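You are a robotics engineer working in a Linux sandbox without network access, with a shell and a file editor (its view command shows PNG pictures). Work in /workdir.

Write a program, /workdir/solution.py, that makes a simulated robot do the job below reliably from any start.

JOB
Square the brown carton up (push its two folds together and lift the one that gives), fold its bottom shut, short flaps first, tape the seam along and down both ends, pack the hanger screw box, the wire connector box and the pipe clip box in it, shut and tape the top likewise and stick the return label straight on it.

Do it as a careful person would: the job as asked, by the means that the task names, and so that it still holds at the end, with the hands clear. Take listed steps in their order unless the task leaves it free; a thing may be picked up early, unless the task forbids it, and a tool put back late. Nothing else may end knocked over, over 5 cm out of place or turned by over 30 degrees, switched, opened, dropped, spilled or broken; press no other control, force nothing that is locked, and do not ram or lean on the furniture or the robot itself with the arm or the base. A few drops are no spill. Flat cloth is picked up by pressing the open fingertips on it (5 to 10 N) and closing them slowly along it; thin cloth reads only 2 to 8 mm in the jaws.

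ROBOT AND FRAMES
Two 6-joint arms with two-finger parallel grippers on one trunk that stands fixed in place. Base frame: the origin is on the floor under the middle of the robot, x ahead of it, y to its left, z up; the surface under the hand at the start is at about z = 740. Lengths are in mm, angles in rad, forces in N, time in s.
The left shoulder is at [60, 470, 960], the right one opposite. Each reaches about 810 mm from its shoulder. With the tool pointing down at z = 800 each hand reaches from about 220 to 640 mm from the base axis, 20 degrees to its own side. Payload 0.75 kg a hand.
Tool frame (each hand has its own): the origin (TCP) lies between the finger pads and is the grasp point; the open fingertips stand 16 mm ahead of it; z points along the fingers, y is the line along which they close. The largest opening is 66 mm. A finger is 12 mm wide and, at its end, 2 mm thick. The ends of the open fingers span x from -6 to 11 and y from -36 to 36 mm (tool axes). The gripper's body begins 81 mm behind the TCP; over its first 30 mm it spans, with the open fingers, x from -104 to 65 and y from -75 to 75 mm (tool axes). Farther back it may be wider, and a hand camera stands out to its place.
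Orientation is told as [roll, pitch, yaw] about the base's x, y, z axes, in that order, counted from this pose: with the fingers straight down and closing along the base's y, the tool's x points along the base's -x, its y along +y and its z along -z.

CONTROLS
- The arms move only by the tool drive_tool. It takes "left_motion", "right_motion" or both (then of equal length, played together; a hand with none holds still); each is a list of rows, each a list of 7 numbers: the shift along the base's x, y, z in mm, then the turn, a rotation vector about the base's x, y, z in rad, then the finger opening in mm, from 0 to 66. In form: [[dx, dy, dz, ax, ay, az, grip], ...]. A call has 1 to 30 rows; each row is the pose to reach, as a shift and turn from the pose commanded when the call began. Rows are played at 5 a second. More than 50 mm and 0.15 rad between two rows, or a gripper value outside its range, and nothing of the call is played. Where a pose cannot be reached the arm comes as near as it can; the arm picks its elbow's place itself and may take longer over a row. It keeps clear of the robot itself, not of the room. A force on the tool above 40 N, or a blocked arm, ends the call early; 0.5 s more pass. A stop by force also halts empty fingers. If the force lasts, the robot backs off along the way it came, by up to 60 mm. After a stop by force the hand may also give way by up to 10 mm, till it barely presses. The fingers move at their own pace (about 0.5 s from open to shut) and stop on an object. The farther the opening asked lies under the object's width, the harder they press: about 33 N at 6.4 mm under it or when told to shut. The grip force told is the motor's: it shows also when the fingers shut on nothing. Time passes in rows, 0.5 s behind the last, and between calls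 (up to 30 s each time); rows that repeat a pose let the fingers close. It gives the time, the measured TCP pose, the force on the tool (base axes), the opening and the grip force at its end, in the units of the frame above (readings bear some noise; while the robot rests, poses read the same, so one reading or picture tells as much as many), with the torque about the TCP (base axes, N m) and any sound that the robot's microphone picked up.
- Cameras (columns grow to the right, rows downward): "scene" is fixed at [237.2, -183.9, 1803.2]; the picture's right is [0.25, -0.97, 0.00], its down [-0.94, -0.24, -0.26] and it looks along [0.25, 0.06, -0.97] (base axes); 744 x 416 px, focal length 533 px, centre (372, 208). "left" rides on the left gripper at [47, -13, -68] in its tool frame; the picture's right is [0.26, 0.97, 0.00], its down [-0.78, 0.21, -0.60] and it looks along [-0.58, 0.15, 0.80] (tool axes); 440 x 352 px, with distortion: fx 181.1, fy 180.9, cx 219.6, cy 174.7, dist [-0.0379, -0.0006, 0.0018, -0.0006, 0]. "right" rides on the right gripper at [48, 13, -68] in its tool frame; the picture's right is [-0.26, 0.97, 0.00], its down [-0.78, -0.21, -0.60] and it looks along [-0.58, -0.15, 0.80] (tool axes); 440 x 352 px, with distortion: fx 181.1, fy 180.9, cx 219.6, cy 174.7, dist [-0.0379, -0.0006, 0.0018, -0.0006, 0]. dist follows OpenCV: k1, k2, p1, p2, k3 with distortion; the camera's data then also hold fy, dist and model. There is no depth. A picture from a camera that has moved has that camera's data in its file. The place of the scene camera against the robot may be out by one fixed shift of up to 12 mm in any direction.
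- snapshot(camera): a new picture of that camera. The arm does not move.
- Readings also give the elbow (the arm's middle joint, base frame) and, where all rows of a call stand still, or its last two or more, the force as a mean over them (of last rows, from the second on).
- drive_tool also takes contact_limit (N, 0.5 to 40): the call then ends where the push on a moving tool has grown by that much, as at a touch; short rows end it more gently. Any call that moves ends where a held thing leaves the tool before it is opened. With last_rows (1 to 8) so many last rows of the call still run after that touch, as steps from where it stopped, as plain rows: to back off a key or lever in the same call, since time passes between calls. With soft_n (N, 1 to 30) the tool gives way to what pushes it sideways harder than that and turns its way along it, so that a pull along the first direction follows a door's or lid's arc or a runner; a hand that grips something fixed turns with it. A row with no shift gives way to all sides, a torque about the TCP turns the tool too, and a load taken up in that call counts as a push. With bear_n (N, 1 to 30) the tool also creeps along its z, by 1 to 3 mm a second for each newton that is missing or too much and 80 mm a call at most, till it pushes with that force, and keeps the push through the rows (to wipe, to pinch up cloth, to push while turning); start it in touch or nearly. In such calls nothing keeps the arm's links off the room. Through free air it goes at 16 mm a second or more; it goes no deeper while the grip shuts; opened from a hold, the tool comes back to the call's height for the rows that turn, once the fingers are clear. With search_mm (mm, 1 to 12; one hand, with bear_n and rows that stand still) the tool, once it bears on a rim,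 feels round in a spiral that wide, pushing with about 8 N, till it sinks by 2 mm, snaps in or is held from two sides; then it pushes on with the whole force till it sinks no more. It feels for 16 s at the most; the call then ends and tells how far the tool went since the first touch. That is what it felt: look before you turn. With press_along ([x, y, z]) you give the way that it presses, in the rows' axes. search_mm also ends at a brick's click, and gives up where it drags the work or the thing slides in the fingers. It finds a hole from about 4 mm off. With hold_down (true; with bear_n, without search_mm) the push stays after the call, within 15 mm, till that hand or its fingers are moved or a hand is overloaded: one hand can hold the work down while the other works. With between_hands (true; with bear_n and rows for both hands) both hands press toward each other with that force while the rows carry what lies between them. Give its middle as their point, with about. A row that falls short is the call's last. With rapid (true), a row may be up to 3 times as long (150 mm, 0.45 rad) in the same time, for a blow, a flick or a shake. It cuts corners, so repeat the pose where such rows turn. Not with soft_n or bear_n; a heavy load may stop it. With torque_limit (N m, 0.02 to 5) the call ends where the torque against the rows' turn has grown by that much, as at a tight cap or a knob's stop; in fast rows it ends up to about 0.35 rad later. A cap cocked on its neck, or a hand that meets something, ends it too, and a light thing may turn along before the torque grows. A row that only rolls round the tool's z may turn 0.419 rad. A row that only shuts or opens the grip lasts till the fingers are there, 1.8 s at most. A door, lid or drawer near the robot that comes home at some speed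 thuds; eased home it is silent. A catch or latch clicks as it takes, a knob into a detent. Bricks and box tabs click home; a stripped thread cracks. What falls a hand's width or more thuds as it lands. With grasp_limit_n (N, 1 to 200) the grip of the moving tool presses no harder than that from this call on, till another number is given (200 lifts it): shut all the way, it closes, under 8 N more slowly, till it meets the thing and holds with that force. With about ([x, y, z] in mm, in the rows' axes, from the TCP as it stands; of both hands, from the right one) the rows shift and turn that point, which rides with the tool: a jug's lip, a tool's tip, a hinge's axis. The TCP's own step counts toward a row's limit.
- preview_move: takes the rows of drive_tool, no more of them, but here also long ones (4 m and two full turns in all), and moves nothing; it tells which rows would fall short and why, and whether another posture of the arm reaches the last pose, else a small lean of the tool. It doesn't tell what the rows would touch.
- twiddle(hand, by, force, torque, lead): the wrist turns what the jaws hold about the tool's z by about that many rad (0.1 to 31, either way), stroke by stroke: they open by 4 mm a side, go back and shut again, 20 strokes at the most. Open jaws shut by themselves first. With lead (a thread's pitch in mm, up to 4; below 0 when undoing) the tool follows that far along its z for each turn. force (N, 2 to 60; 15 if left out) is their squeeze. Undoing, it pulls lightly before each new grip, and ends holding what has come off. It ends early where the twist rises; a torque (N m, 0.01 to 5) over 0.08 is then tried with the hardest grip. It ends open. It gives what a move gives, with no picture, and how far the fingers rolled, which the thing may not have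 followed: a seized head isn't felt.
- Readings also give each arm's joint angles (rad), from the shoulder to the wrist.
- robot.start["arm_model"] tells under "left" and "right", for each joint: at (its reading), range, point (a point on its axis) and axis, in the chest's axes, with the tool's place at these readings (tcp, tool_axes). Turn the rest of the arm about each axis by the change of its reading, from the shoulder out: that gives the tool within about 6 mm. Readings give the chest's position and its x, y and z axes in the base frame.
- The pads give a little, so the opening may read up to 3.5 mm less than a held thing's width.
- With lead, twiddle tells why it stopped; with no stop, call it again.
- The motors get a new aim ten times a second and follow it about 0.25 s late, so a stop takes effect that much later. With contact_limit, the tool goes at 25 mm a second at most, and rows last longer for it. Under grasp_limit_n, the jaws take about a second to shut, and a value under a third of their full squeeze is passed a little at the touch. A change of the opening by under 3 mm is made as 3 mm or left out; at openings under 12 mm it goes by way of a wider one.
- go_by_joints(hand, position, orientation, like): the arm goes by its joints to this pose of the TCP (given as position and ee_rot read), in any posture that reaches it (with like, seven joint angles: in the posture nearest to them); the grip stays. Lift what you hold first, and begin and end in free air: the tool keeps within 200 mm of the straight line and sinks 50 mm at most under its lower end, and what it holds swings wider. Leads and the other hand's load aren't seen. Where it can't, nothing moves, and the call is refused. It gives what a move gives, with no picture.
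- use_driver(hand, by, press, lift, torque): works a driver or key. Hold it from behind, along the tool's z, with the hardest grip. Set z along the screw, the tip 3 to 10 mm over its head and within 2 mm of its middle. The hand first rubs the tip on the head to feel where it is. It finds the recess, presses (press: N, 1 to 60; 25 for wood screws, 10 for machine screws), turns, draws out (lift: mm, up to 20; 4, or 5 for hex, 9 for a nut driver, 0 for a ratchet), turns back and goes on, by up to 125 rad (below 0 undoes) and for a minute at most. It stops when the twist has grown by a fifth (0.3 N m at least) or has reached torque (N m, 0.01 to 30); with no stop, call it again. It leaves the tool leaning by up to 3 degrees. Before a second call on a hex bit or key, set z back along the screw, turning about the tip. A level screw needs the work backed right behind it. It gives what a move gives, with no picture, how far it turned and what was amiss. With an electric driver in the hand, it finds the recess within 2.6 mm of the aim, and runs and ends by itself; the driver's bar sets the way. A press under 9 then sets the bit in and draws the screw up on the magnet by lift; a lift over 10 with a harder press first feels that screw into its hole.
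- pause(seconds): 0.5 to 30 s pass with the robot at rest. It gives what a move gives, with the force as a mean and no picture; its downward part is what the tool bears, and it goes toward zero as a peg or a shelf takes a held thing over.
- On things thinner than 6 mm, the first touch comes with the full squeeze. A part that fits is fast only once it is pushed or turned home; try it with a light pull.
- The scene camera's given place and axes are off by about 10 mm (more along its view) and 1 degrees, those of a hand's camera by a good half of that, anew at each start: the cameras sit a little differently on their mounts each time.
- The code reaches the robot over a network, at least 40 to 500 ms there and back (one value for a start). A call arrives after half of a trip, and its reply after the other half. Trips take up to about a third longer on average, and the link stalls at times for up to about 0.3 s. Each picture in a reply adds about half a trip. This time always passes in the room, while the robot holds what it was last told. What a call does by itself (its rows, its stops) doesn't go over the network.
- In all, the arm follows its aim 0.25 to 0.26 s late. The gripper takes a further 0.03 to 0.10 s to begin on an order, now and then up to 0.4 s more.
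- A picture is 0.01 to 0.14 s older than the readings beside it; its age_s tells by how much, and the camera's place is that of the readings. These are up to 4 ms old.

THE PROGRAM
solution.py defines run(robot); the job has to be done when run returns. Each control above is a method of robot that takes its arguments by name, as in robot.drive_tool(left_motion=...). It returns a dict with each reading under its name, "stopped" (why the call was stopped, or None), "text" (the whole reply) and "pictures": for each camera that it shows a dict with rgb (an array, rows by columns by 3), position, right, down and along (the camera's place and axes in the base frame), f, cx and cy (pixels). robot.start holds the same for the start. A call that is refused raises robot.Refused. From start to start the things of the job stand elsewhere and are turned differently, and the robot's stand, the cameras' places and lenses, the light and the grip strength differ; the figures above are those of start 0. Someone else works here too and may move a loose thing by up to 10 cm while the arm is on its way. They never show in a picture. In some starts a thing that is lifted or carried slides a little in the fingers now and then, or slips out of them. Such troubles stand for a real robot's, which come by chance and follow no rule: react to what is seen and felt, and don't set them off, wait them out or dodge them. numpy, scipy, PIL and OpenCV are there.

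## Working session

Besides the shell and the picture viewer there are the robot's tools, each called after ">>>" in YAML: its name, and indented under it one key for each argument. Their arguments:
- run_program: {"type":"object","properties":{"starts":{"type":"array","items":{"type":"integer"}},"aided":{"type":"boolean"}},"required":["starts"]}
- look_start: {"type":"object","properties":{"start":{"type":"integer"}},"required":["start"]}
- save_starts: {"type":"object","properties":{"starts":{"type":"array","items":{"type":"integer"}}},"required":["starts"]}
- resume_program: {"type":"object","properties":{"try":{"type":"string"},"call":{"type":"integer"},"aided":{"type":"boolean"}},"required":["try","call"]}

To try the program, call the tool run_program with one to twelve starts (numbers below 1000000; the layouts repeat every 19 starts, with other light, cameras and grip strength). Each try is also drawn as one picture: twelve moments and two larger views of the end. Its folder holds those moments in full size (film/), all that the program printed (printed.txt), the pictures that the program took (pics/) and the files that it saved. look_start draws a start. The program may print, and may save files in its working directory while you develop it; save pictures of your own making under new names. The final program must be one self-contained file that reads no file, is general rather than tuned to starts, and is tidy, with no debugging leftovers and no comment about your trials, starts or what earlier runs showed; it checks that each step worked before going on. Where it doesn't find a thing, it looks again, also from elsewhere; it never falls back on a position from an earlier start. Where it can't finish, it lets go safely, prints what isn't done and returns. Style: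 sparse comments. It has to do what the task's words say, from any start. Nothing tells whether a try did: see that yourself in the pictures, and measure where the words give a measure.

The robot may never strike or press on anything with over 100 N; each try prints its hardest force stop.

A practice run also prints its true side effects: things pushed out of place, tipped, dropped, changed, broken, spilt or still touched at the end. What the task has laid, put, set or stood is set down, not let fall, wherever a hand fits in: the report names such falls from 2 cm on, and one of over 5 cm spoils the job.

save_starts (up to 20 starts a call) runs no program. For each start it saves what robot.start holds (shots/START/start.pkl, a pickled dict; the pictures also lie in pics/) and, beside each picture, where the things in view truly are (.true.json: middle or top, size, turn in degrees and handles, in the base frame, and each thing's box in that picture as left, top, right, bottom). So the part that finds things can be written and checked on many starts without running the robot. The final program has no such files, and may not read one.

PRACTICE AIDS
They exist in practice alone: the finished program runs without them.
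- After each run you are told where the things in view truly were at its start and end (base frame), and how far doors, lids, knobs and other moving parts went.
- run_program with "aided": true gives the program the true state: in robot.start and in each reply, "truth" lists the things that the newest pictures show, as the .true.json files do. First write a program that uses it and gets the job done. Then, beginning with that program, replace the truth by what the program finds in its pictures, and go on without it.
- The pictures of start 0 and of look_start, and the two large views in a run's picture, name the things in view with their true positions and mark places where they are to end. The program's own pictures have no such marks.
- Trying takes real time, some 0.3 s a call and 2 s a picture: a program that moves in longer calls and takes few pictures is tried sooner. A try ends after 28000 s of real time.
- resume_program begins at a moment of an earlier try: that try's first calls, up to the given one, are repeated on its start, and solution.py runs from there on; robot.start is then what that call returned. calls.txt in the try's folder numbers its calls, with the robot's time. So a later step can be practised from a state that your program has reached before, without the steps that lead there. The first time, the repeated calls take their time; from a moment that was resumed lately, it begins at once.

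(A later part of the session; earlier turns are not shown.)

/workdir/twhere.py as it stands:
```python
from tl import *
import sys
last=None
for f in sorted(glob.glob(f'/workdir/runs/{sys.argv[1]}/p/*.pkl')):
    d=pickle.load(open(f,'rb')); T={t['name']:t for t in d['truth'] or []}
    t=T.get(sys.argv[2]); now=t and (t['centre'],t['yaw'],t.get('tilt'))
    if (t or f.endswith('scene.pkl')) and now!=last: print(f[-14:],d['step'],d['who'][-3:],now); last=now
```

```bash
cd /workdir && grep -m1 edges runs/124_start46/log.txt; sed -n '/^== 2/,$p' runs/124_start46/log.txt | cut -c1-170 | head -100
```

```text
  edges (328,356) carton (448,-306,744) 102 label (528,-5,815) -5 gun (532,-716,740) 24 ['(374,171)', '(442,20)', '(381,-126)']
== 2 shut and tape its bottom @call 229 pics 47 clock 476 real 644 cpu 58
  standing (379,-60,875) 90 moved (1,-1) err ? l*-2 r*-1 f0 b0 []
excess 3123.9 (365,-60,875) 90
base {'left': (0, False), 'right': (0, False)}
#231 L(377,116,901) lag(-2,-1,-1) F(-5,3,5) g60 R(377,-238,902) lag(-12,15,-4) F(-2,-1,4) g60
#232 L(376,112,871) lag(3,-3,4) F(-4,2,5) g60 R(375,-232,872) lag(3,2,3) F(-5,-2,5) g60
#233 L(380,110,874) lag(3,-3,5) F(-4,2,5) g60 R(378,-230,874) lag(4,1,4) F(-5,-2,5) g60
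#234 L(379,90,874) lag(3,-3,6) F(-6,4,5) g60 R(379,-210,875) lag(3,2,3) F(-6,-2,5) g60
#235 L(389,80,873) lag(-7,7,6) F(-8,14,6) g60 R(387,-199,875) lag(-5,-10,3) F(-6,-13,6) g60 bear10
#236 L(390,80,873) lag(-8,7,6) F(-6,14,6) g60 R(388,-199,875) lag(-6,-9,3) F(-5,-12,6) g60 bear10
span 246.8 [array([124. ,  11.2,  -2. ]), array([-122.8,    9.8,   -0.2])]
#237 L(380,81,869) lag(-15,-0,13) F(7,6,-9) g60 R(378,-198,875) lag(-14,-2,9) F(6,-7,-10) g60 bear10
#238 L(381,81,870) lag(-16,-2,10) F(-3,16,-1) g60 R(378,-199,875) lag(-13,-3,6) F(4,-12,-5) g60 bear8
  standing (378,-55,875) 89 moved (13,5) err (-52,8,0) l-2/-0 r-1/0 f0/-0 b0/0 [89.7]
#240 L(375,78,868) lag(-24,-4,12) F(8,10,-7) g60 R(367,-201,871) lag(-13,-5,10) F(6,-10,-11) g60 bear8
  standing (365,-58,875) 88 moved (-12,-3) err (-12,5,1) l-2/-0 r-1/0 f0/-0 b0/0 [92.4]
#242 L(371,78,867) lag(-20,-4,13) F(7,7,-7) g60 R(364,-202,871) lag(-10,-4,10) F(6,-7,-10) g60 bear3
#243 L(371,113,869) lag(-0,14,11) F(5,-3,-10) g60 R(367,-237,874) lag(-3,-15,7) F(5,2,-8) g60
#244 L(372,133,1030) lag(2,0,0) F(1,-0,-6) g60 R(369,-257,1032) lag(4,0,-3) F(0,1,-5) g60
#245 L(293,469,1100) lag(0,1,-6) F(6,0,3) g60 R(262,-570,1096) lag(7,-13,5) F(6,-2,5) g60
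SLIDE from (379,-60,875) 90 to (365,-60,875) 90
  standing (372,-58,875) 88 moved (7,-1) err ? l-2 r-1 f0 b0 []
#249 L(378,150,1032) lag(-1,-6,11) F(-7,5,-2) g56 R(363,-265,1033) lag(6,7,4) F(-7,-3,-2) g56
#250 L(375,104,984) lag(2,-2,6) F(-2,2,3) g56 R(366,-218,989) lag(0,2,2) F(0,1,4) g56
#251 L(376,102,985) lag(3,-3,10) F(-6,6,-2) g56 R(366,-215,988) lag(2,-1,3) F(2,2,4) g56
#252 L(379,101,988) lag(1,-2,11) F(-3,4,-2) g56 R(368,-217,988) lag(1,-1,6) F(0,1,0) g56
#253 L(375,85,989) lag(1,-3,8) F(-7,7,-3) g56 R(365,-202,991) lag(3,3,7) F(-8,-6,-2) g56
#254 L(376,78,990) lag(0,-5,8) F(-8,8,-2) g56 R(367,-196,992) lag(1,5,6) F(-8,-6,-2) g56
#255 L(381,75,989) lag(-7,-12,9) F(-8,12,-3) g56 R(369,-191,990) lag(-3,12,8) F(-8,-10,-1) g56
#256 L(385,71,988) lag(-19,-21,9) F(-8,17,-1) g56 R(371,-186,989) lag(-9,20,8) F(-8,-15,1) g56
#257 L(363,43,985) lag(-10,-13,9) F(-7,14,-2) g56 R(359,-163,985) lag(-5,14,9) F(-6,-10,-0) g56
#258 L(367,35,981) lag(-5,-10,7) F(-7,11,-1) g56 R(363,-154,980) lag(-4,12,8) F(-6,-10,1) g56
#259 L(371,26,973) lag(-5,-9,4) F(0,4,5) g56 R(365,-143,971) lag(-4,11,7) F(-6,-10,1) g56
#260 L(370,18,957) lag(-4,-8,6) F(-4,7,3) g56 R(365,-133,959) lag(-4,8,4) F(-2,-4,4) g56
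#261 L(369,12,944) lag(-1,-3,3) F(-1,2,6) g56 R(365,-127,946) lag(-1,3,-0) F(-0,-0,6) g55
#262 L(363,9,927) lag(9,3,3) F(-8,9,2) g55 R(361,-127,926) lag(8,-1,4) F(-8,-5,2) g55
#263 L(369,17,914) lag(12,7,1) F(-10,6,4) g55 R(364,-137,913) lag(10,-4,4) F(-10,-5,2) g55
#264 L(370,26,903) lag(16,11,1) F(-10,6,1) g55 R(364,-144,904) lag(13,-8,2) F(-10,-4,2) g55
#265 L(371,34,896) lag(19,15,0) F(-9,4,3) g55 R(364,-152,895) lag(15,-13,2) F(-9,-2,3) g55
#266 L(373,39,893) lag(22,24,-1) F(2,-13,7) g55 R(365,-157,894) lag(17,-21,-2) F(-3,9,4) g55
#268 L(373,16,941) lag(2,1,22) F(11,-11,-0) g56 R(370,-130,946) lag(-3,-3,11) F(9,8,-2) g56 {'the right wrist leant on something, up to 4 N': ''}
#269 L(376,63,1013) lag(-1,3,-3) F(6,-6,-2) g56 R(365,-180,1014) lag(4,-0,2) F(0,0,-7) g56
#270 L(294,468,1104) lag(-1,5,-17) F(6,-0,4) g56 R(264,-572,1100) lag(-8,-4,-7) F(7,-2,4) g56
  standing (266,-70,875) 91 moved (-106,-11) err ? l*96 r*86 f0 b0 []
== long @call 273 pics 52 clock 557 real 767 cpu 65
#274 R(179,-72,1064) lag(6,13,9) F(-2,-7,-3) g66
#275 R(180,-70,1037) lag(-1,1,2) F(1,-0,5) g66
#276 R(181,-69,1003) lag(-2,1,1) F(1,2,5) g66
#277 R(180,-69,1002) lag(-1,1,3) F(1,-1,3) g0
#278 L(373,13,1051) lag(0,-3,15) F(-7,8,-3) g0
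#279 L(375,12,1032) lag(2,0,4) F(-0,-0,4) g0
#280 L(375,14,1000) lag(3,-1,4) F(1,-0,4) g0
#281 L(352,10,992) lag(-1,-1,19) F(9,-9,-1) g0
     0 [-3.8 53.5] -3.0
#282 L(332,11,1003) lag(-1,-1,19) F(8,-9,-1) g0
     14 [16.1 65.1] 0.9
#283 L(318,9,997) lag(-1,0,17) F(7,-10,-1) g0
     28 [30.2 58.5] 1.1
#284 L(307,10,983) lag(-1,-0,17) F(6,-10,-2) g0
     42 [40.9 45.3] 1.0
#285 L(299,11,973) lag(-1,-1,16) F(6,-10,0) g0
     56 [48.5 34.5] 1.3
#286 L(295,11,966) lag(-1,-2,7) F(3,-2,3) g0
     70 [52.5 28.3] 1.5
#287 L(293,8,946) lag(1,-1,2) F(0,-1,4) g0
#288 L(295,4,928) lag(-1,3,20) F(0,4,13) g0 bear13
#289 L(295,3,927) lag(-2,3,1) F(-2,5,14) g0 bear13
    flap down -10.5
#290 R(179,-69,999) lag(0,-0,0) F(-0,-0,1) g66
#291 R(179,-69,1054) lag(2,-1,10) F(0,1,-6) g66
  standing (293,-74,875) 91 moved (27,-4) err (-9,-1,0) l96/77 r86 f0/-2 b90 [87.3]
#293 R(338,-75,1057) lag(1,2,1) F(-8,-8,-4) g36
#294 R(339,-72,995) lag(-2,-0,-1) F(2,2,5) g36
#295 R(339,-72,958) lag(-2,0,-2) F(1,2,5) g36
#296 R(338,-71,910) lag(-1,-1,46) F(2,2,5) g36 bear14
#297 R(341,-69,876) lag(-2,-3,35) F(3,3,8) g36 bear14
#298 R(346,-72,839) lag(-6,0,36) F(3,1,7) g36 bear14
#299 R(351,-73,815) lag(-11,1,24) F(5,1,13) g36 bear14
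#300 R(350,-75,792) lag(-10,2,23) F(5,2,8) g36 bear14
#301 L(292,26,1012) lag(0,-2,18) F(1,-1,-5) g0
#302 L(176,0,1049) lag(-2,1,12) F(1,-4,-4) g0
#303 L(175,2,1036) lag(1,1,-0) F(1,-2,4) g0
#304 L(175,2,1000) lag(2,1,-0) F(1,-1,4) g0
#305 L(203,6,1002) lag(4,-1,3) F(-4,8,-1) g0
     0 [-1.9 64.6] 1.7
#306 L(222,3,1003) lag(3,-1,3) F(-5,7,-3) g0
     14 [16.9 65.5] 3.6
#307 L(234,4,994) lag(5,-1,4) F(-5,7,0) g0
     28 [28.7 56.4] 3.0
#308 L(247,4,983) lag(4,-1,4) F(-5,7,0) g0
     42 [42.  45.1] 4.4
#309 L(255,3,975) lag(3,1,-0) F(-0,1,5) g0
     56 [50.  37.4] 3.7
#310 L(256,4,957) lag(4,2,-1) F(0,-0,5) g0
     70 [51.3 19.6] 2.5
#311 L(259,6,941) lag(3,0,0) F(1,0,2) g0
#312 L(265,2,906) lag(-4,4,35) F(2,2,10) g0 bear13
#313 L(271,2,899) lag(-11,3,6) F(5,-0,14) g0 bear13
#314 L(273,1,897) lag(-12,3,1) F(4,1,15) g0 bear13
    flap down -39.9
```

```bash
cd /workdir && grep -m1 edges runs/124_start52/log.txt; grep -n 'Trouble\|^==' runs/124_start52/log.txt | head -20; python3 twhere.py 124_start52 'red tape gun' | tail -22
```

```text
  edges (276,400) carton (441,-265,744) 75 label (505,-5,815) 31 gun (476,-649,740) -2 ['(347,93)', '(472,204)', '(365,-29)']
1:== 0 clear the table @call 0 pics 0 clock 0 real 0 cpu 1
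68:== 1 square the carton up @call 73 pics 22 clock 137 real 229 cpu 25
199:== 2 shut and tape its bottom @call 193 pics 50 clock 373 real 559 cpu 49
243:== long @call 237 pics 55 clock 454 real 674 cpu 55
308:== tape @call 287 pics 57 clock 547 real 845 cpu 58
321:== strip1 @call 300 pics 61 clock 573 real 902 cpu 61
362:== pass1 @call 321 pics 63 clock 612 real 971 cpu 62
382:== strip2 @call 342 pics 67 clock 649 real 1006 cpu 63
405:Trouble: the tape gun slipped from the fingers.
437:== tape @call 386 pics 79 clock 737 real 1114 cpu 72
446:Trouble: the tape gun is not to be seen.
459:== tape @call 405 pics 88 clock 767 real 1145 cpu 77
468:Trouble: the tape gun is not to be seen.
502:== tape @call 444 pics 100 clock 839 real 1220 cpu 87
511:Trouble: the tape gun is not to be seen.
545:== tape @call 483 pics 112 clock 911 real 1296 cpu 97
554:Trouble: the tape gun is not to be seen.
587:== tape @call 521 pics 124 clock 982 real 1373 cpu 106
596:Trouble: the tape gun is not to be seen.
601:== end @call 533 pics 128 clock 1000 real 1390 cpu 109
0114_scene.pkl 1 square the carton up ['square', 'see_lying', 'view'] ([474.0, -734.0, 769.0], 0.0, 0)
0116_scene.pkl 1 square the carton up ['expect_lying', 'see_lying', 'view'] None
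0126_scene.pkl 1 square the carton up ['square', 'see_lying', 'view'] ([474.0, -734.0, 769.0], 0.0, 0)
0128_scene.pkl 1 square the carton up ['expect_lying', 'see_lying', 'view'] None
0138_scene.pkl 1 square the carton up ['square', 'see_lying', 'view'] ([474.0, -734.0, 769.0], 0.0, 0)
0184_scene.pkl 1 square the carton up ['carry', 'see_standing', 'view'] None
0193_scene.pkl 1 square the carton up ['stand_up', 'see_standing', 'view'] ([474.0, -734.0, 769.0], 0.0, 0)
0204_scene.pkl 2 shut and tape its bottom ['carry', 'see_standing', 'view'] None
0213_scene.pkl 2 shut and tape its bottom ['slide', 'see_standing', 'view'] ([474.0, -734.0, 769.0], 0.0, 0)
0257_scene.pkl long ['shut', 'see_standing', 'view'] None
0289_right.pkl tape ['take_gun', 'hover_over_gun', 'view'] ([474.0, -734.0, 769.0], 0.0, 0)
0297_right.pkl tape ['let_hang', 'see_held_gun', 'view'] ([409.0, -737.0, 970.0], 161.0, 97)
0299_scene.pkl tape ['tape', 'see_standing', 'view'] ([408.0, -737.0, 970.0], 161.0, 97)
0302_scene.pkl strip1 ['hover', 'see_held_gun', 'view'] ([356.0, -241.0, 1107.0], 92.0, 91)
0304_scene.pkl strip1 ['hover', 'see_held_gun', 'view'] ([361.0, -234.0, 1073.0], 92.0, 91)
0328_right.pkl pass1 ['let_hang', 'see_held_gun', 'view'] ([263.0, -115.0, 1126.0], -18.0, 91)
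/0341_left.pkl pass1 ['let_hang', 'see_held_gun', 'view'] ([333.0, 217.0, 1072.0], -175.0, 81)
0343_scene.pkl strip2 ['tape', 'see_standing', 'view'] ([332.0, 217.0, 1072.0], -175.0, 81)
0350_scene.pkl strip2 ['hover', 'see_held_gun', 'view'] ([352.0, 20.0, 1064.0], -106.0, 78)
0352_scene.pkl strip2 ['hover', 'see_held_gun', 'view'] ([368.0, 6.0, 1049.0], -106.0, 77)
0354_scene.pkl strip2 ['hover', 'see_held_gun', 'view'] ([375.0, 1.0, 1060.0], -105.0, 77)
0362_scene.pkl strip2 ['line_up', 'see_standing', 'view'] None
```

```bash
cd /workdir && sed -n '362,447p' runs/124_start52/log.txt | cut -c1-190
```

```text
== pass1 @call 321 pics 63 clock 612 real 971 cpu 62
#322 L(367,44,975) lag(3,-11,57) F(8,-8,-1) g66
#323 L(267,105,1142) lag(1,-11,47) F(6,-7,1) g66 R(271,-106,1257) lag(-6,2,6) F(-8,-12,-20) g22
#324 R(277,-115,1229) lag(-7,-16,13) F(8,12,8) g22
#325 R(271,-118,1234) lag(-9,-14,15) F(9,12,8) g22
#326 R(270,-119,1234) lag(-9,-13,15) F(9,12,8) g22
#327 R(270,-119,1234) lag(-8,-13,15) F(5,6,1) g22
   held share 0.67 [11.7 13.2  0.3  2.9]
#330 L(267,-38,1189) lag(8,-12,53) F(-4,9,-4) g66
#331 L(272,-44,1194) lag(4,-11,43) F(1,-1,5) g66
#332 L(271,-44,1185) lag(3,-11,46) F(3,-3,4) g66
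#333 L(268,-87,1171) lag(4,-12,54) F(-6,10,-3) g66
#334 L(270,-89,1180) lag(4,-12,53) F(-6,9,-3) g66
#335 L(269,-89,1180) lag(5,-11,53) F(-5,8,0) g22
#336 R(268,-120,1237) lag(-6,-11,12) F(-2,-1,-6) g66
#337 R(267,-233,1281) lag(-1,-15,11) F(0,1,-7) g66
#338 L(316,226,1144) lag(3,-4,55) F(9,-9,2) g22 R(260,-562,1087) lag(-3,-25,4) F(7,-2,4) g66
#339 L(316,228,1143) lag(1,-8,51) F(9,-7,2) g22
#340 L(316,228,1143) lag(1,-8,51) F(8,-8,2) g22
   held share 0.82 [ 12.9 -29.   -1.3 -24.6]
== strip2 @call 342 pics 67 clock 649 real 1006 cpu 63
  standing (337,-108,875) 87 moved (-21,17) err (-6,-3,-1) l98/96 r92/94 f*93/90 b*90/90 [87.9]
#344 R(329,-228,1020) lag(-4,6,-8) F(0,-0,5) g66
#345 R(331,-196,989) lag(-0,-7,4) F(1,-0,5) g66
#346 R(333,-202,957) lag(-1,-10,2) F(2,2,5) g66
#347 R(338,-199,942) lag(-5,-12,17) F(2,0,14) g66 bear12
#348 R(339,-199,942) lag(-4,-13,0) F(2,0,13) g66 bear12
#349 L(343,90,1071) lag(-1,-13,46) F(1,0,1) g22
   ((-12, 150, 18), []) est (-1,-22,101)  g22
   held share 0.46 [ 13.2 -36.5   4.2 -22.9]
#351 L(359,76,1056) lag(7,-16,59) F(-9,7,-0) g22
   ((-12, 100, 18), []) est (-8,-6,93)  g22
   held share 0.53 [ 13.  -36.3   2.5 -22.5]
#353 L(365,71,1067) lag(7,-16,56) F(-9,6,-0) g22
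   ((-12, 100, 18), []) est (-12,2,102)  g22
   held share 0.54 [ 13.3 -36.5   2.3 -22.4]
off [-15.8  27.4  56.5] [ 22.8  28.7 209.4]
#355 L(368,68,1035) lag(3,-14,49) F(1,-1,2) g22
   ((-12, 60, 18), []) est (-15,6,71)  g22
#356 L(369,67,1029) lag(2,-13,45) F(3,-0,4) g22
   ((-12, 50, 18), []) est (-18,8,68)  g22
#357 L(369,67,1018) lag(2,-13,45) F(-2,-0,0) g0 !!stopped in row 2 (left hand): the held thing left the tool; the comman {'heard': 'rip, snap'}
   ((-12, 40, 18), ['rip, snap']) est (-18,9,58)  g0
Trouble: the tape gun slipped from the fingers.

#358 L(371,90,1013) lag(-2,1,5) F(8,-6,-3) g0 R(330,-219,997) lag(11,3,25) F(1,1,-6) g66
#359 L(292,468,1095) lag(1,5,-0) F(8,0,4) g0 R(256,-573,1076) lag(10,-10,24) F(1,-1,-6) g66
  standing (338,-110,875) 87 moved (1,-2) err ? l98 r92 f*91 b*90 [87.9]
excess 3896.3 (360,-160,875) 95
base {'left': (0, False), 'right': (0, False)}
#363 L(347,65,898) lag(-6,-5,3) F(-6,4,5) g60 R(330,-284,904) lag(-29,21,-12) F(3,-1,4) g60
#364 L(346,62,870) lag(1,-2,6) F(-6,4,5) g60 R(326,-279,874) lag(2,-1,2) F(-4,-0,5) g60
#365 L(346,60,874) lag(3,-2,6) F(-6,4,5) g60 R(330,-279,873) lag(3,-1,3) F(-6,0,6) g60
#366 L(345,41,875) lag(3,-3,5) F(-5,5,5) g60 R(331,-261,873) lag(2,1,3) F(-3,-1,2) g60
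#367 L(351,27,874) lag(-3,10,6) F(-8,18,7) g60 R(341,-249,874) lag(-7,-11,2) F(-4,-12,1) g60 bear10
#368 L(352,28,874) lag(-4,10,6) F(-5,15,7) g60 R(341,-249,874) lag(-8,-11,2) F(-3,-12,-0) g60 bear10
span 245.2 [array([122.1,   6.3,  -0.7]), array([-123. ,   10.9,   -1.5])]
#369 L(360,-21,876) lag(-12,0,7) F(-6,17,3) g60 R(385,-299,882) lag(-7,-0,-2) F(-5,-10,4) g60 bear10
#370 L(360,-23,876) lag(-13,4,-3) F(-7,19,12) g60 R(385,-300,876) lag(-14,2,-2) F(-6,-11,8) g60 bear8
  standing (373,-161,875) 94 moved (13,-1) err (-8,-2,-1) l98/96 r92/94 f91/90 b90/90 [88.0]
#372 L(351,-22,869) lag(-17,4,4) F(6,1,-1) g60 R(377,-300,874) lag(-18,3,-0) F(8,-12,1) g60 bear8
  standing (367,-161,875) 95 moved (-6,1) err (-6,-1,-0) l98/96 r92/94 f91/90 b90/90 [87.9]
#374 L(348,-22,869) lag(-15,4,4) F(6,-0,-1) g60 R(375,-300,874) lag(-16,3,-1) F(8,-10,1) g59 bear3
#375 L(342,15,863) lag(2,13,10) F(5,-7,-10) g60 R(384,-338,874) lag(-1,-10,-1) F(-6,2,4) g60
#376 L(342,36,1017) lag(-0,-1,4) F(1,-0,-6) g60 R(387,-357,1024) lag(7,0,6) F(-1,1,-6) g60
#377 L(292,469,1101) lag(3,6,-6) F(8,0,4) g60 R(264,-569,1087) lag(11,-23,23) F(5,-3,4) g60
SLIDE from (338,-110,875) 87 to (360,-160,875) 95
  standing (370,-161,875) 96 moved (2,0) err (-6,-4,-1) l98 r92/94 f91/90 b90 [87.9]
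  standing (369,-161,875) 96 moved (-1,-0) err (-7,-4,-1) l98 r92/94 f91/90 b90 [87.9]
#383 L(342,55,971) lag(7,-5,7) F(-6,7,-0) g66 R(389,-376,977) lag(-3,11,-7) F(-1,-1,2) g66
   tape 1 [31 33 19  1  1  1  2  0  1  1  1  1  0  0  0  0]
   tape 1 [49 44 31 13  2  0  1  1  1  0  1  1  7  4  1  1]
   tape -1 [31 28 26 22 20 15 12  7  5  5  8 11 21 19 18 16]
   tape -1 [52 59 60 59 58 57 58 57 57 56 57 57 27 23 26 30]
#386 L(293,470,1086) lag(-4,3,5) F(7,-0,4) g66 R(259,-569,1083) lag(6,-11,19) F(1,-0,-5) g66
== tape @call 386 pics 79 clock 737 real 1114 cpu 72
#387 R(365,-752,896) lag(10,2,4) F(-8,6,-1) g56
   share 0.00 [ -30. -314.   42.]
#389 R(341,-643,1032) lag(-5,1,8) F(7,-5,2) g66
   share 0.00 [ -30. -314.   42.]
#391 R(338,-502,1034) lag(6,5,8) F(8,-1,3) g66
   share 0.00 [ -30. -314.   42.]
#393 R(338,-778,1031) lag(-2,-4,6) F(-7,8,-4) g66
   share 0.00 [ -30. -314.   42.]
Trouble: the tape gun is not to be seen.
```

```bash
cd /workdir && cat tdepth.py; python3 tdepth.py 124; ls runs/124_start52 runs/124_start52/film; grep -i -n 'slip\|drop\|fell\|side' runs/124_start52/*.txt | grep -v '^runs/124_start52/log' | head
```

```text
from tl import *
import sys
for run in sorted(glob.glob(f'/workdir/runs/{sys.argv[1]}_start*')):
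    txt=run.split('/')[-1]; last=None
    for f in sorted(glob.glob(run+'/p/*.pkl')):
        d=pickle.load(open(f,'rb'))
        if 'let_hang' not in d['who'] or f.endswith('scene.pkl'): continue
        hand=f[:-4].split('_')[-1]; T={t['name']:t for t in d['truth'] or []}
        if 'red tape gun' not in T or d['jaws'][hand]!=0: continue
        t=T['red tape gun']; c=np.array(t['centre']); h=np.array(t['handles'][0]); a=S.unit(c-h); p,R=d['pose'][hand]
        w=S.unit(np.cross(a,-S.SIDE[hand]*R[:,1])); u=S.turn(w,-10.3)@a; A=np.stack([u,np.cross(w,u),w],1); off=(h-p-16*R[:,2])@A
        who=d['who'][d['who'].index('let_hang')-1]
        txt+=f" {who[:4]}{hand[0].upper()}{off[0]:.0f},{off[2]:.0f}"
    print(txt)
124_start38 takeR0,-14 passR2,-12 tapeL-42,7 passL-33,1 put_R-4,-1 takeR3,-13 passR5,-11 tapeL-42,12 passL-39,6 put_R0,-4 takeR2,-14 put_R3,-17 takeR3,-13 put_R3,-17 takeR1,-15 put_R2,-18
124_start39 takeR2,-8 passR5,-9 tapeL-41,1 passL-30,4 put_R-0,6 takeR0,-7 passR4,-8 tapeL-42,2 passL-35,6 put_R1,-4
124_start41
124_start42 takeR1,-17 passR2,-14 tapeL-44,-0 passL-31,-2 put_R-5,-7
124_start43 takeR0,-3 passR3,-8 tapeL-54,4 passL-44,-1 put_R-9,-5 takeR0,-3 passR5,-10 tapeL-53,6 passL-46,3 put_R3,-13 takeR1,-3 put_R3,-5
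124_start44 takeR3,6 passR-0,-8 tapeL-44,4 passL-36,-3 put_R-5,-10 takeR3,3 passR-1,-9 tapeL-42,5 passL-36,-1 put_R3,-10
124_start45 takeR-1,-2 put_R5,-5 takeR-2,-1 put_R6,-4 takeR-1,-2 put_R7,-5 takeR-3,-2 put_R4,-5 takeR-3,-3 put_R2,-6
124_start46 takeR0,-2 put_R-3,1 takeR-1,-1 put_R-6,1 takeR1,-2 put_R-4,1 takeR0,0 put_R-5,2 takeR0,-2 put_R-4,0
124_start48 takeR3,-23 passR6,-11 tapeL-43,8 passL-35,6 put_R0,-6 takeR3,-23 passR4,-11 tapeL-42,9 passL-36,6 put_R-1,-8
124_start49 takeR4,-21 passR2,-12 tapeL-48,11 passL-44,0 put_R-8,-9 takeR6,-19 passR4,-10 tapeL-31,21 passL-28,12 put_R-7,-2 takeR4,-20 put_R1,-17 takeR3,-20 put_R1,-16
124_start52 takeR3,11 passR-0,-3 tapeL-41,-22
124_start54 takeR4,-24 passR5,-12 tapeL-46,8 passL-38,-0 put_R-2,-13 takeR5,-23 passR4,-12 tapeL-46,8 passL-38,1 put_R-1,-15
runs/124_start52:
calls.txt
film
film.png
log.txt
p
pics
printed.txt
solution.py
st_0_0.0_348_360.pkl
st_193_373.2_291_262.pkl
st_237_454.2_291_262.pkl
st_287_546.6_364_259.pkl
st_300_573.1_364_354.pkl
st_321_612.4_372_351.pkl
st_342_648.7_321_267.pkl
st_386_736.7_294_266.pkl
st_405_767.3_293_269.pkl
st_444_839.3_293_268.pkl
st_483_911.4_294_267.pkl
st_521_982.3_295_267.pkl
st_533_1000.2_290_262.pkl
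st_73_137.2_292_270.pkl
times.txt

runs/124_start52/film:
00_0s.png
01_152s.png
02_294s.png
03_438s.png
04_649s.png
05_706s.png
06_728s.png
07_811s.png
08_883s.png
09_930s.png
10_971s.png
11_1000s.png
```

```bash
cd /workdir && grep -n '^def \|^class \|^[A-Z_, ]* = ' src/c_core.py; sed -n '/^def gun_model/,/^def find_gun/p;/^def hanging_gun/,/^def [a-eg-z]/p' src/c_core.py | head -120
```

```text
3:NOTHING, LIT, DARK, CARDBOARD, HOLE, EDGES = 0, 1, 2, 3, 4, 10
4:WHITE, PALE, AROUND, GREY, TEAL, PURPLE, ORANGE, RED, AMBER = range(1, 10)
5:LEAST_FIT, LEAST_BOX, SURE_BOX = 900, .24, .45
6:TINTS = dict(zip(BOXES, (TEAL, PURPLE, ORANGE)))
9:def blur(image, sigma):
13:def ramp(x, low, high):
18:def disc(radius):
22:def steps(tones):
32:def edge_maps(contrast, faint):
36:def maximise(score, start, spread, rounds=14, count=40):
53:class View:
153:def panel(view, origin, u, v):
160:def lying_faces(view, x, y, az, angle):
177:def standing_faces(view, height, x, y, az, shear, *angles, gap=False):
194:def bare_wood(tones):
199:def carton_view(view, empty, point, span=520):
222:def paint_view(view):
236:def oblong(k, e0, e1, half, *heights):
240:def box_faces(name, floor, x, y, az):
247:def label_faces(k):
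251:def feeder_faces(x, y, az):
256:def drum(along, across, radius, *sides):
261:HANDLE = np.array(list(itertools.product((-62, 62), (-11, 11), (-15, 15))), float)
262:ROLL, HUB, ROLLER = drum(123, 23, 53, -25, 25), drum(123, 23, 37, 0), drum(230, -31, 13, -28, 28)
263:ROLLER_AT = vec(230, -31, 0)
266:def gun_faces(view, origin, axes):
273:def lying_gun(x, y, az):
279:def ground(z=TABLE, grain=2.):
284:def wood_grain(view, points):
293:def match_grain(scene, view, points, reach, half=12):
307:FINGER_CORNERS = np.array([[6, 34.3, TIP], [6, -34.3, TIP]])
310:def finger_corners(views, pose):
325:def calibrate(scene, shots, points):
365:def find_flat(scene, empty):
376:def surprise(x, expected, spread):
381:def fit_lying(scene, empty, guess, wide):
396:def fit_standing(scene, empty, height, guess, free):
422:def search(view, faces, centre, span, angles, fits, flat=False):
443:def find_box(view, name, centre, span, fits):
449:def find_label(view, fits):
454:def find_stuck_label(view, k):
462:def fit_held_label(view, tip, az):
477:def find_gun(view):
483:def taped(views, k, side):
500:def find_edges(scene):
510:def hanging_gun(hand, pose, lean, along, across, aside):
518:def fit_hanging(views, hand, pose, guess):
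def hanging_gun(hand, pose, lean, along, across, aside):
    """The gun's frame in a hand: it swings between the fingertips by lean, and its handle's middle lies off them."""
    p, R = pose
    u, v = sin(lean) * R[:, 0] + cos(lean) * R[:, 2], -SIDE[hand] * R[:, 1]
    axes = np.stack([u, v, np.cross(u, v)], 1)
    return p + TIP * R[:, 2] + axes @ vec(along, across, aside), axes


def fit_hanging(views, hand, pose, guess):
    middle = hanging_gun(hand, pose, *guess)
    views = [paint_view(view.facing(middle[0] + 100 * middle[1][:, 0], 480, 1.8)) for view in views]

    def score(x):
        frame = hanging_gun(hand, pose, *x)
        return sum(view.score(gun_faces(view, *frame)) for view in views) - 12 * np.sum(((x - guess) / (8, 5, 5, 4)) ** 2)

    x = max((maximise(score, guess + (d, 0, 0, 0), (5, 5, 5, 3), 10, 24) for d in (-14, 0, 14)), key=lambda fit: fit[0])[1]
    share = max(view.share(gun_faces(view, *hanging_gun(hand, pose, *x))) for view in views)
    log('   held share', '%.2f' % share, x)
    return x if share > .1 else None
```

```bash
cd /workdir && for s in 38 43 49; do echo == $s; sed -n '/^== 8/,$p' runs/124_start$s/log.txt | grep -n '^==\|   tape\|Trouble\|est (\|standing' | cut -c1-130 | head -64; done 2>&1 | head -70
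```

```text
== 38
1:== 8 shut and tape its top @call 492 pics 83 clock 855 real 1201 cpu 84
2:  standing (413,8,793) 90 moved (2,0) err ? l*-1 r*0 f0 b-21 []
25:  standing (413,9,793) 89 moved (0,1) err (5,-0,-1) l*96/97 r95/98 f0/-1 b-21/-20 [90.5]
26:== long @call 517 pics 85 clock 892 real 1256 cpu 87
47:  standing (413,9,793) 90 moved (0,-0) err (5,-0,-0) l96/97 r95/90 f90/90 b-21/-18 [90.4]
86:  standing (414,8,793) 91 moved (1,-0) err (6,-1,1) l96/97 r95/90 f*90/90 b*90/90 [90.5]
87:== tape @call 562 pics 87 clock 968 real 1384 cpu 90
98:  standing (414,10,793) 89 moved (-0,2) err (6,1,-1) l96/97 r95/90 f90/90 b90/90 [90.5]
100:== strip1 @call 575 pics 91 clock 991 real 1428 cpu 92
102:   ((-12, 150, 18), []) est (-6,-0,133)  g22
105:   ((-12, 100, 18), []) est (-13,-3,99)  g22
109:   ((-12, 60, 18), []) est (-13,-5,61)  g22
111:   ((-12, 50, 18), []) est (-15,-3,61)  g22
113:   ((-12, 40, 18), ['rip']) est (-18,-1,57)  g22
115:   ((-12, 19, 18), ['rip']) est (-19,2,43)  g22
117:   ((20, 19, 18), ['rip']) est (11,-2,35)  g22
119:   ((52, 19, 18), ['rip']) est (42,-1,35)  g22
121:   ((84, 19, 16), []) est (77,-1,36)  g22
123:   ((114, 13, 14), ['rip']) est (104,-3,35)  g22
125:   ((152, 13, 9), ['rip']) est (146,-3,18)  g23
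128:   ((141, 25, 4), []) est (137,-3,29)  g23
130:   ((0,), []) est (128,10,29)  g23
132:   ((46,), []) est (128,6,37)  g23
134:   ((28,), []) est (128,5,37)  g23
136:   ((10,), ['snap, rip, snap, rip']) est (128,0,9)  g23
138:   ((119, 31, 60), ['rip, snap']) est (117,-19,28)  g23
140:   ((245, 140, 70), []) est (233,-19,142)  g23
141:== pass1 @call 596 pics 93 clock 1027 real 1493 cpu 93
160:== strip2 @call 616 pics 97 clock 1060 real 1534 cpu 94
161:  standing (411,22,793) 91 moved (-3,12) err (6,-3,-1) l96/97 r95/90 f*90/90 b*90/90 [90.5]
169:   ((-12, 150, 18), []) est (-3,-16,112)  g22
172:   ((-12, 100, 18), []) est (-11,-5,95)  g22
176:   ((-12, 60, 18), []) est (-15,-0,65)  g22
178:   ((-12, 50, 18), ['rip']) est (-18,0,64)  g22
180:   ((-12, 29, 18), []) est (-20,4,52)  g22
182:   ((20, 29, 18), ['rip']) est (10,2,46)  g23
184:   ((52, 29, 18), ['rip']) est (42,1,46)  g23
186:   ((84, 29, 16), ['rip']) est (76,1,47)  g22
188:   ((114, 29, 14), ['rip']) est (106,-3,47)  g22
190:   ((152, 29, 9), ['rip']) est (146,-4,35)  g22
193:   ((141, 24, 4), []) est (137,-5,30)  g22
195:   ((0,), ['rip']) est (135,8,31)  g22
197:   ((46,), []) est (135,6,38)  g22
199:   ((28,), []) est (135,4,35)  g22
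201:   ((10,), ['rip, snap, rip']) est (135,-2,9)  g22
203:   ((131, 29, 60), ['snap']) est (131,-13,26)  g22
205:   ((245, 140, 70), []) est (227,-18,137)  g22
206:== pass2 @call 643 pics 100 clock 1108 real 1627 cpu 96
223:== back @call 662 pics 103 clock 1140 real 1673 cpu 97
238:== check @call 677 pics 106 clock 1167 real 1706 cpu 99
239:  standing (412,23,793) 91 moved (2,1) err ? l96 r95 f90 b90 []
241:   tape 1 [14 17 21 24 25 28 31 32 34 36 38 40  0  0  0  0]
242:   tape 1 [41 42 41 41 41 41 40 37 35 32 26 21 16 13 13 11]
243:   tape -1 [14 11  8  5  7 10 16 20 25 28 31 33  0  0  0  0]
244:   tape -1 [57 57 57 57 57 57 57 57 58 57 58 58  1  2  1 25]
246:Trouble: some of the seam is bare.
250:  standing (411,23,793) 91 moved (-2,-1) err ? l96 r95 f*90 b*90 []
252:  standing (411,26,793) 91 moved (1,3) err ? l96 r95 f90 b90 []
254:   tape 1 [15 18 22 24 26 29 31 33 34 36 39 40  0  0  0  0]
255:   tape 1 [39 39 39 39 38 38 38 37 34 30 23 19 14 15 13 12]
256:   tape -1 [15 12  9  6  5 10 15 19 24 28 30 32  0  0  0  0]
257:   tape -1 [58 57 58 59 58 57 58 58 58 58 58 58  1  1  2 14]
264:== tape @call 699 pics 115 clock 1204 real 1750 cpu 102
275:  standing (411,24,793) 92 moved (-1,-2) err (6,-1,1) l96/96 r95/90 f90/90 b90/90 [90.4]
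== 43
1:== 8 shut and tape its top @call 475 pics 81 clock 826 real 1184 cpu 81
2:  standing (417,8,793) 90 moved (-1,-0) err ? l*1 r*-2 f0 b-20 []
26:  standing (421,7,793) 90 moved (3,-2) err (-2,-4,-0) l*94/96 r95/98 f0/-1 b-20/-19 [87.9]
27:== long @call 501 pics 83 clock 864 real 1239 cpu 84
```

```bash
cd /workdir && for s in 38 43 49; do echo == $s; sed -n '/^== 8/,/^== 9/p' runs/124_start$s/log.txt | grep '^== strip\|   tape\|Trouble\|((0,\|((46\|((28\|((10,\|((141\|((152\|, 60), ' | cut -c1-100 | sed 's/  */ /g; s/ pics.*//; s/ g2[0-9]//' | tr '\n' '|' | sed 's/== strip/\n&/g; s/| tape 1/\n tape 1/g'; echo; done 2>&1
```

```text
== 38

== strip1 @call 575| ((152, 13, 9), ['rip']) est (146,-3,18)| ((141, 25, 4), []) est (137,-3,29)| ((0,), []) est (128,10,29)| ((46,), []) est (128,6,37)| ((28,), []) est (128,5,37)| ((10,), ['snap, rip, snap, rip']) est (128,0,9)| ((119, 31, 60), ['rip, snap']) est (117,-19,28)|
== strip2 @call 616| ((152, 29, 9), ['rip']) est (146,-4,35)| ((141, 24, 4), []) est (137,-5,30)| ((0,), ['rip']) est (135,8,31)| ((46,), []) est (135,6,38)| ((28,), []) est (135,4,35)| ((10,), ['rip, snap, rip']) est (135,-2,9)| ((131, 29, 60), ['snap']) est (131,-13,26)
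 tape 1 [14 17 21 24 25 28 31 32 34 36 38 40 0 0 0 0]
 tape 1 [41 42 41 41 41 41 40 37 35 32 26 21 16 13 13 11]| tape -1 [14 11 8 5 7 10 16 20 25 28 31 33 0 0 0 0]| tape -1 [57 57 57 57 57 57 57 57 58 57 58 58 1 2 1 25]|Trouble: some of the seam is bare.
 tape 1 [15 18 22 24 26 29 31 33 34 36 39 40 0 0 0 0]
 tape 1 [39 39 39 39 38 38 38 37 34 30 23 19 14 15 13 12]| tape -1 [15 12 9 6 5 10 15 19 24 28 30 32 0 0 0 0]| tape -1 [58 57 58 59 58 57 58 58 58 58 58 58 1 1 2 14]|
== strip1 @call 712| ((152, 9, 9), ['rip']) est (144,-4,16)| ((141, 23, 4), []) est (136,-3,30)| ((0,), []) est (125,8,29)| ((46,), []) est (125,4,37)| ((28,), []) est (125,3,36)| ((10,), []) est (125,1,10)| ((117, 30, 60), ['snap, rip, snap']) est (114,-16,29)
 tape 1 [15 18 21 24 26 28 31 33 34 36 38 40 0 0 0 0]
 tape 1 [40 40 40 40 41 40 39 40 37 36 31 25 18 11 11 11]| tape -1 [15 12 8 6 6 10 14 19 24 28 30 33 0 0 0 0]| tape -1 [59 58 57 58 59 58 57 57 57 57 58 58 1 2 1 18]|Trouble: some of the seam is bare.
 tape 1 [ 9 13 16 19 21 25 27 29 31 33 35 38 0 0 0 0]
 tape 1 [36 35 36 36 36 36 36 34 33 29 26 22 19 13 12 11]| tape -1 [ 9 6 5 9 14 18 23 27 31 33 35 37 0 0 0 0]| tape -1 [58 57 57 56 57 57 55 56 58 59 57 58 1 3 0 27]|
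== strip1 @call 805| ((152, 19, 9), ['rip']) est (144,-2,29)| ((141, 20, 4), []) est (133,-4,29)| ((0,), []) est (125,8,28)| ((46,), []) est (125,4,38)| ((28,), []) est (125,3,34)| ((10,), []) est (125,2,11)| ((119, 29, 60), ['snap, rip']) est (111,-18,30)
 tape 1 [ 9 12 16 19 21 24 27 29 31 32 35 38 0 0 0 0]
 tape 1 [36 36 36 37 37 37 36 34 32 28 23 19 16 12 12 11]| tape -1 [ 9 6 5 8 14 18 23 27 31 33 35 37 0 0 0 0]| tape -1 [58 58 56 56 56 57 57 57 58 57 58 59 1 1 1 24]|Trouble: some of the seam is bare.
 tape 1 [ 9 12 16 19 21 25 27 29 32 32 35 38 0 0 0 0]
 tape 1 [35 35 34 34 34 33 34 32 30 27 23 18 15 15 13 12]| tape -1 [ 9 6 5 8 14 18 23 27 31 33 35 36 0 0 0 0]| tape -1 [57 57 58 59 58 57 57 57 57 57 59 57 1 2 2 19]|
== strip1 @call 879| ((152, 9, 9), ['rip']) est (144,-2,18)| ((141, 21, 4), []) est (133,-4,30)| ((0,), ['rip']) est (125,8,29)| ((46,), []) est (125,4,39)| ((28,), []) est (125,2,35)| ((10,), ['rip, snap, rip']) est (125,1,9)| ((118, 27, 60), ['snap']) est (111,-19,30)
 tape 1 [ 9 12 16 19 22 24 27 29 32 33 35 38 0 0 0 0]
 tape 1 [37 36 36 37 36 37 37 34 33 30 25 20 16 12 12 13]| tape -1 [ 9 6 5 9 14 18 23 27 31 33 35 38 0 0 0 0]| tape -1 [57 57 57 56 56 57 57 58 58 57 58 59 46 44 42 44]|
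== 43

== strip1 @call 558| ((152, 3, 9), []) est (146,-4,8)| ((141, 25, 4), []) est (137,-4,29)| ((0,), []) est (120,9,30)| ((46,), []) est (119,5,39)| ((28,), []) est (119,4,35)| ((10,), []) est (119,3,8)| ((110, 30, 60), ['snap, rip, snap']) est (120,-12,23)|
== strip2 @call 601| ((152, 19, 9), ['rip']) est (144,-5,30)| ((141, 19, 4), []) est (135,-5,30)| ((0,), ['rip']) est (134,7,31)| ((46,), []) est (133,4,38)| ((28,), []) est (133,3,35)| ((10,), ['rip']) est (133,0,10)| ((136, 23, 60), ['snap, rip, snap']) est (130,-11,24)
 tape 1 [47 46 48 49 49 51 51 53 51 52 53 53 0 0 0 0]
 tape 1 [44 44 44 43 43 42 41 39 36 32 25 19 13 11 11 10]| tape -1 [47 45 45 44 43 41 29 1 1 1 5 30 9 5 4 9]| tape -1 [60 60 60 60 61 60 52 20 1 1 2 29 2 1 1 3]|Trouble: some of the seam is bare.
 tape 1 [45 46 48 48 49 50 50 52 51 52 52 53 0 0 0 0]
 tape 1 [42 42 42 42 43 42 41 38 35 32 25 19 15 14 12 10]| tape -1 [45 45 44 43 42 42 21 1 1 0 9 32 6 3 7 16]| tape -1 [61 60 61 60 60 60 49 16 0 1 3 37 3 2 2 3]|
== strip1 @call 701| ((152, 13, 9), []) est (145,-4,20)| ((141, 23, 4), []) est (134,-5,29)| ((0,), []) est (123,7,30)| ((46,), []) est (123,4,38)| ((28,), ['rip']) est (123,3,36)| ((10,), ['rip, snap, rip']) est (123,3,8)| ((116, 28, 60), ['rip, snap']) est (117,-14,26)
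 tape 1 [46 47 49 49 49 50 50 52 52 51 52 53 0 0 0 0]
 tape 1 [44 44 43 43 43 44 42 39 36 31 26 20 14 13 12 10]| tape -1 [46 45 44 44 42 41 40 39 39 36 35 34 19 19 18 18]| tape -1 [60 60 60 61 61 60 61 62 61 62 61 63 41 37 37 39]|
== 49

== strip1 @call 588| ((152, 33, 9), []) est (143,-6,40)| ((141, 23, 4), []) est (133,-3,29)| ((0,), ['rip']) est (131,10,30)| ((46,), []) est (128,3,38)| ((28,), []) est (128,3,35)| ((10,), ['rip, snap, rip']) est (128,-0,9)| ((123, 29, 60), ['rip']) est (114,-19,29)|
== strip2 @call 628| ((152, 19, 9), []) est (146,-1,31)| ((141, 18, 4), []) est (136,-3,30)| ((0,), ['rip']) est (132,8,31)| ((46,), ['rip']) est (131,4,36)| ((28,), []) est (131,4,37)| ((10,), ['rip']) est (131,-1,10)| ((132, 22, 60), ['snap, rip, snap']) est (134,-7,23)
 tape 1 [ 8 12 16 20 23 25 27 30 32 33 35 37 0 0 0 0]
 tape 1 [44 45 44 44 44 44 42 39 35 33 29 25 13 12 10 11]| tape -1 [ 8 5 6 11 16 20 18 2 0 1 10 35 0 0 0 0]| tape -1 [58 58 57 56 57 58 56 32 3 1 0 20 40 36 37 38]|Trouble: some of the seam is bare.
 tape 1 [ 5 7 10 14 18 20 23 26 28 29 32 34 0 0 0 0]
 tape 1 [43 43 44 44 43 42 40 38 35 32 29 25 14 12 11 11]| tape -1 [ 5 8 13 17 22 26 27 6 0 1 5 34 0 0 0 0]| tape -1 [58 59 58 59 58 57 56 39 5 1 0 11 42 38 33 33]|
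== strip1 @call 747| ((152, 13, 9), ['snap, rip']) est (145,-6,21)| ((141, 22, 4), []) est (134,-5,29)| ((0,), ['rip']) est (129,9,29)| ((46,), []) est (128,5,36)| ((28,), []) est (128,3,37)| ((10,), []) est (128,1,8)| ((120, 28, 60), ['snap, rip, snap']) est (120,-17,27)
 tape 1 [ 5 6 10 14 18 21 23 25 28 29 32 34 0 0 0 0]
 tape 1 [43 44 44 44 43 42 40 38 35 32 28 24 14 14 10 11]| tape -1 [ 5 8 13 18 22 26 27 5 0 0 6 35 0 0 0 0]| tape -1 [61 60 58 57 57 58 57 39 5 1 1 11 43 40 34 34]|Trouble: some of the seam is bare.
 tape 1 [ 5 6 10 14 17 20 23 25 28 29 32 34 0 0 0 0]
 tape 1 [43 43 43 43 42 41 39 37 34 31 27 24 15 13 12 11]| tape -1 [ 5 8 13 18 22 26 26 5 0 0 6 35 0 0 0 0]| tape -1 [54 56 57 58 58 56 56 40 6 1 0 11 41 37 37 37]|
== strip1 @call 821| ((152, 19, 9), []) est (145,-2,25)| ((141, 24, 4), []) est (134,-6,30)| ((0,), []) est (130,9,31)| ((46,), []) est (128,3,39)| ((28,), []) est (128,2,35)| ((10,), ['rip, snap, rip']) est (128,1,9)| ((121, 28, 60), ['snap']) est (119,-17,26)
 tape 1 [ 5 6 10 14 17 20 23 25 28 29 32 34 0 0 0 0]
 tape 1 [43 43 43 43 42 41 39 37 35 32 27 25 15 13 11 10]| tape -1 [ 5 8 13 18 23 26 29 32 33 36 37 38 0 0 0 0]| tape -1 [56 57 57 56 56 57 56 56 58 57 58 59 40 36 36 36]|
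```

```bash
cd /workdir && sed -n '/^def taped/,/^def find_edges/p' src/c_core.py; sed -n '/^== 8/,/^== 9/p' runs/124_start38/log.txt | sed -n '/((152, 13/,/== pass1/p' | head -18 | cut -c1-150
```

```text
def taped(views, k, side):
    """Whether tape runs from the seam's middle down one end: there the card's colour changes in one picture at least."""
    top = [(e, TOP_FACE) for e in range(0, 116, 10)]
    track = top + [(LENGTH / 2 + CARD, TOP_FACE - down) for down in range(14, 45, 10)]
    points = np.array([[k.at(side * e, f, z) for f in (-42, -35, -15, -8, 8, 15, 35, 42)] for e, z in track])
    change = np.zeros(len(track))
    for view in views:
        tones = view.sample(view.tones().transpose(1, 2, 0).copy(), points)
        left, on, right = np.median(tones[:, :2], 1), np.median(tones[:, 2:6], 1), np.median(tones[:, 6:], 1)
        shows = (tones[..., 0].min(1) > 3.3) & ((np.arange(len(track)) < len(top)) | (side * k.local(view.eye)[0] > 200))
        seen = np.min([np.linalg.norm((on - beside) * (.5, 1, 1), axis=1) for beside in (left, right)], 0)
        log('   tape', side, np.rint(100 * seen * shows).astype(int))
        change = np.maximum(change, shows * seen)
    bare = change < .09
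    return not np.any(bare[1:] & bare[:-1])


def find_edges(scene):
   ((152, 13, 9), ['rip']) est (146,-3,18)  g23
#589 L(415,83,861) lag(-10,-2,-0) F(-9,12,30) g66 bear24
#590 R(399,-386,878) lag(4,-0,6) F(-3,0,1) g23
   ((141, 25, 4), []) est (137,-3,29)  g23
#591 R(405,-376,879) lag(-3,-9,5) F(1,-7,-1) g23 bear4
   ((0,), []) est (128,10,29)  g23
#592 R(400,-375,890) lag(-4,-1,11) F(4,-5,-15) g23 bear4
   ((46,), []) est (128,6,37)  g23
#593 R(397,-376,888) lag(-4,0,4) F(3,-6,0) g23 bear4
   ((28,), []) est (128,5,37)  g23
#594 R(393,-375,860) lag(-2,-0,5) F(-3,-5,2) g23 bear4 {'heard': 'snap, rip, snap, rip'}
   ((10,), ['snap, rip, snap, rip']) est (128,0,9)  g23
#595 R(390,-203,1069) lag(-7,-4,9) F(-6,-5,-8) g23 {'heard': 'rip, snap'}
   ((119, 31, 60), ['rip, snap']) est (117,-19,28)  g23
#596 R(390,-278,1194) lag(-1,-10,13) F(-4,-2,-11) g23
   ((245, 140, 70), []) est (233,-19,142)  g23
== pass1 @call 596 pics 93 clock 1027 real 1493 cpu 93
```

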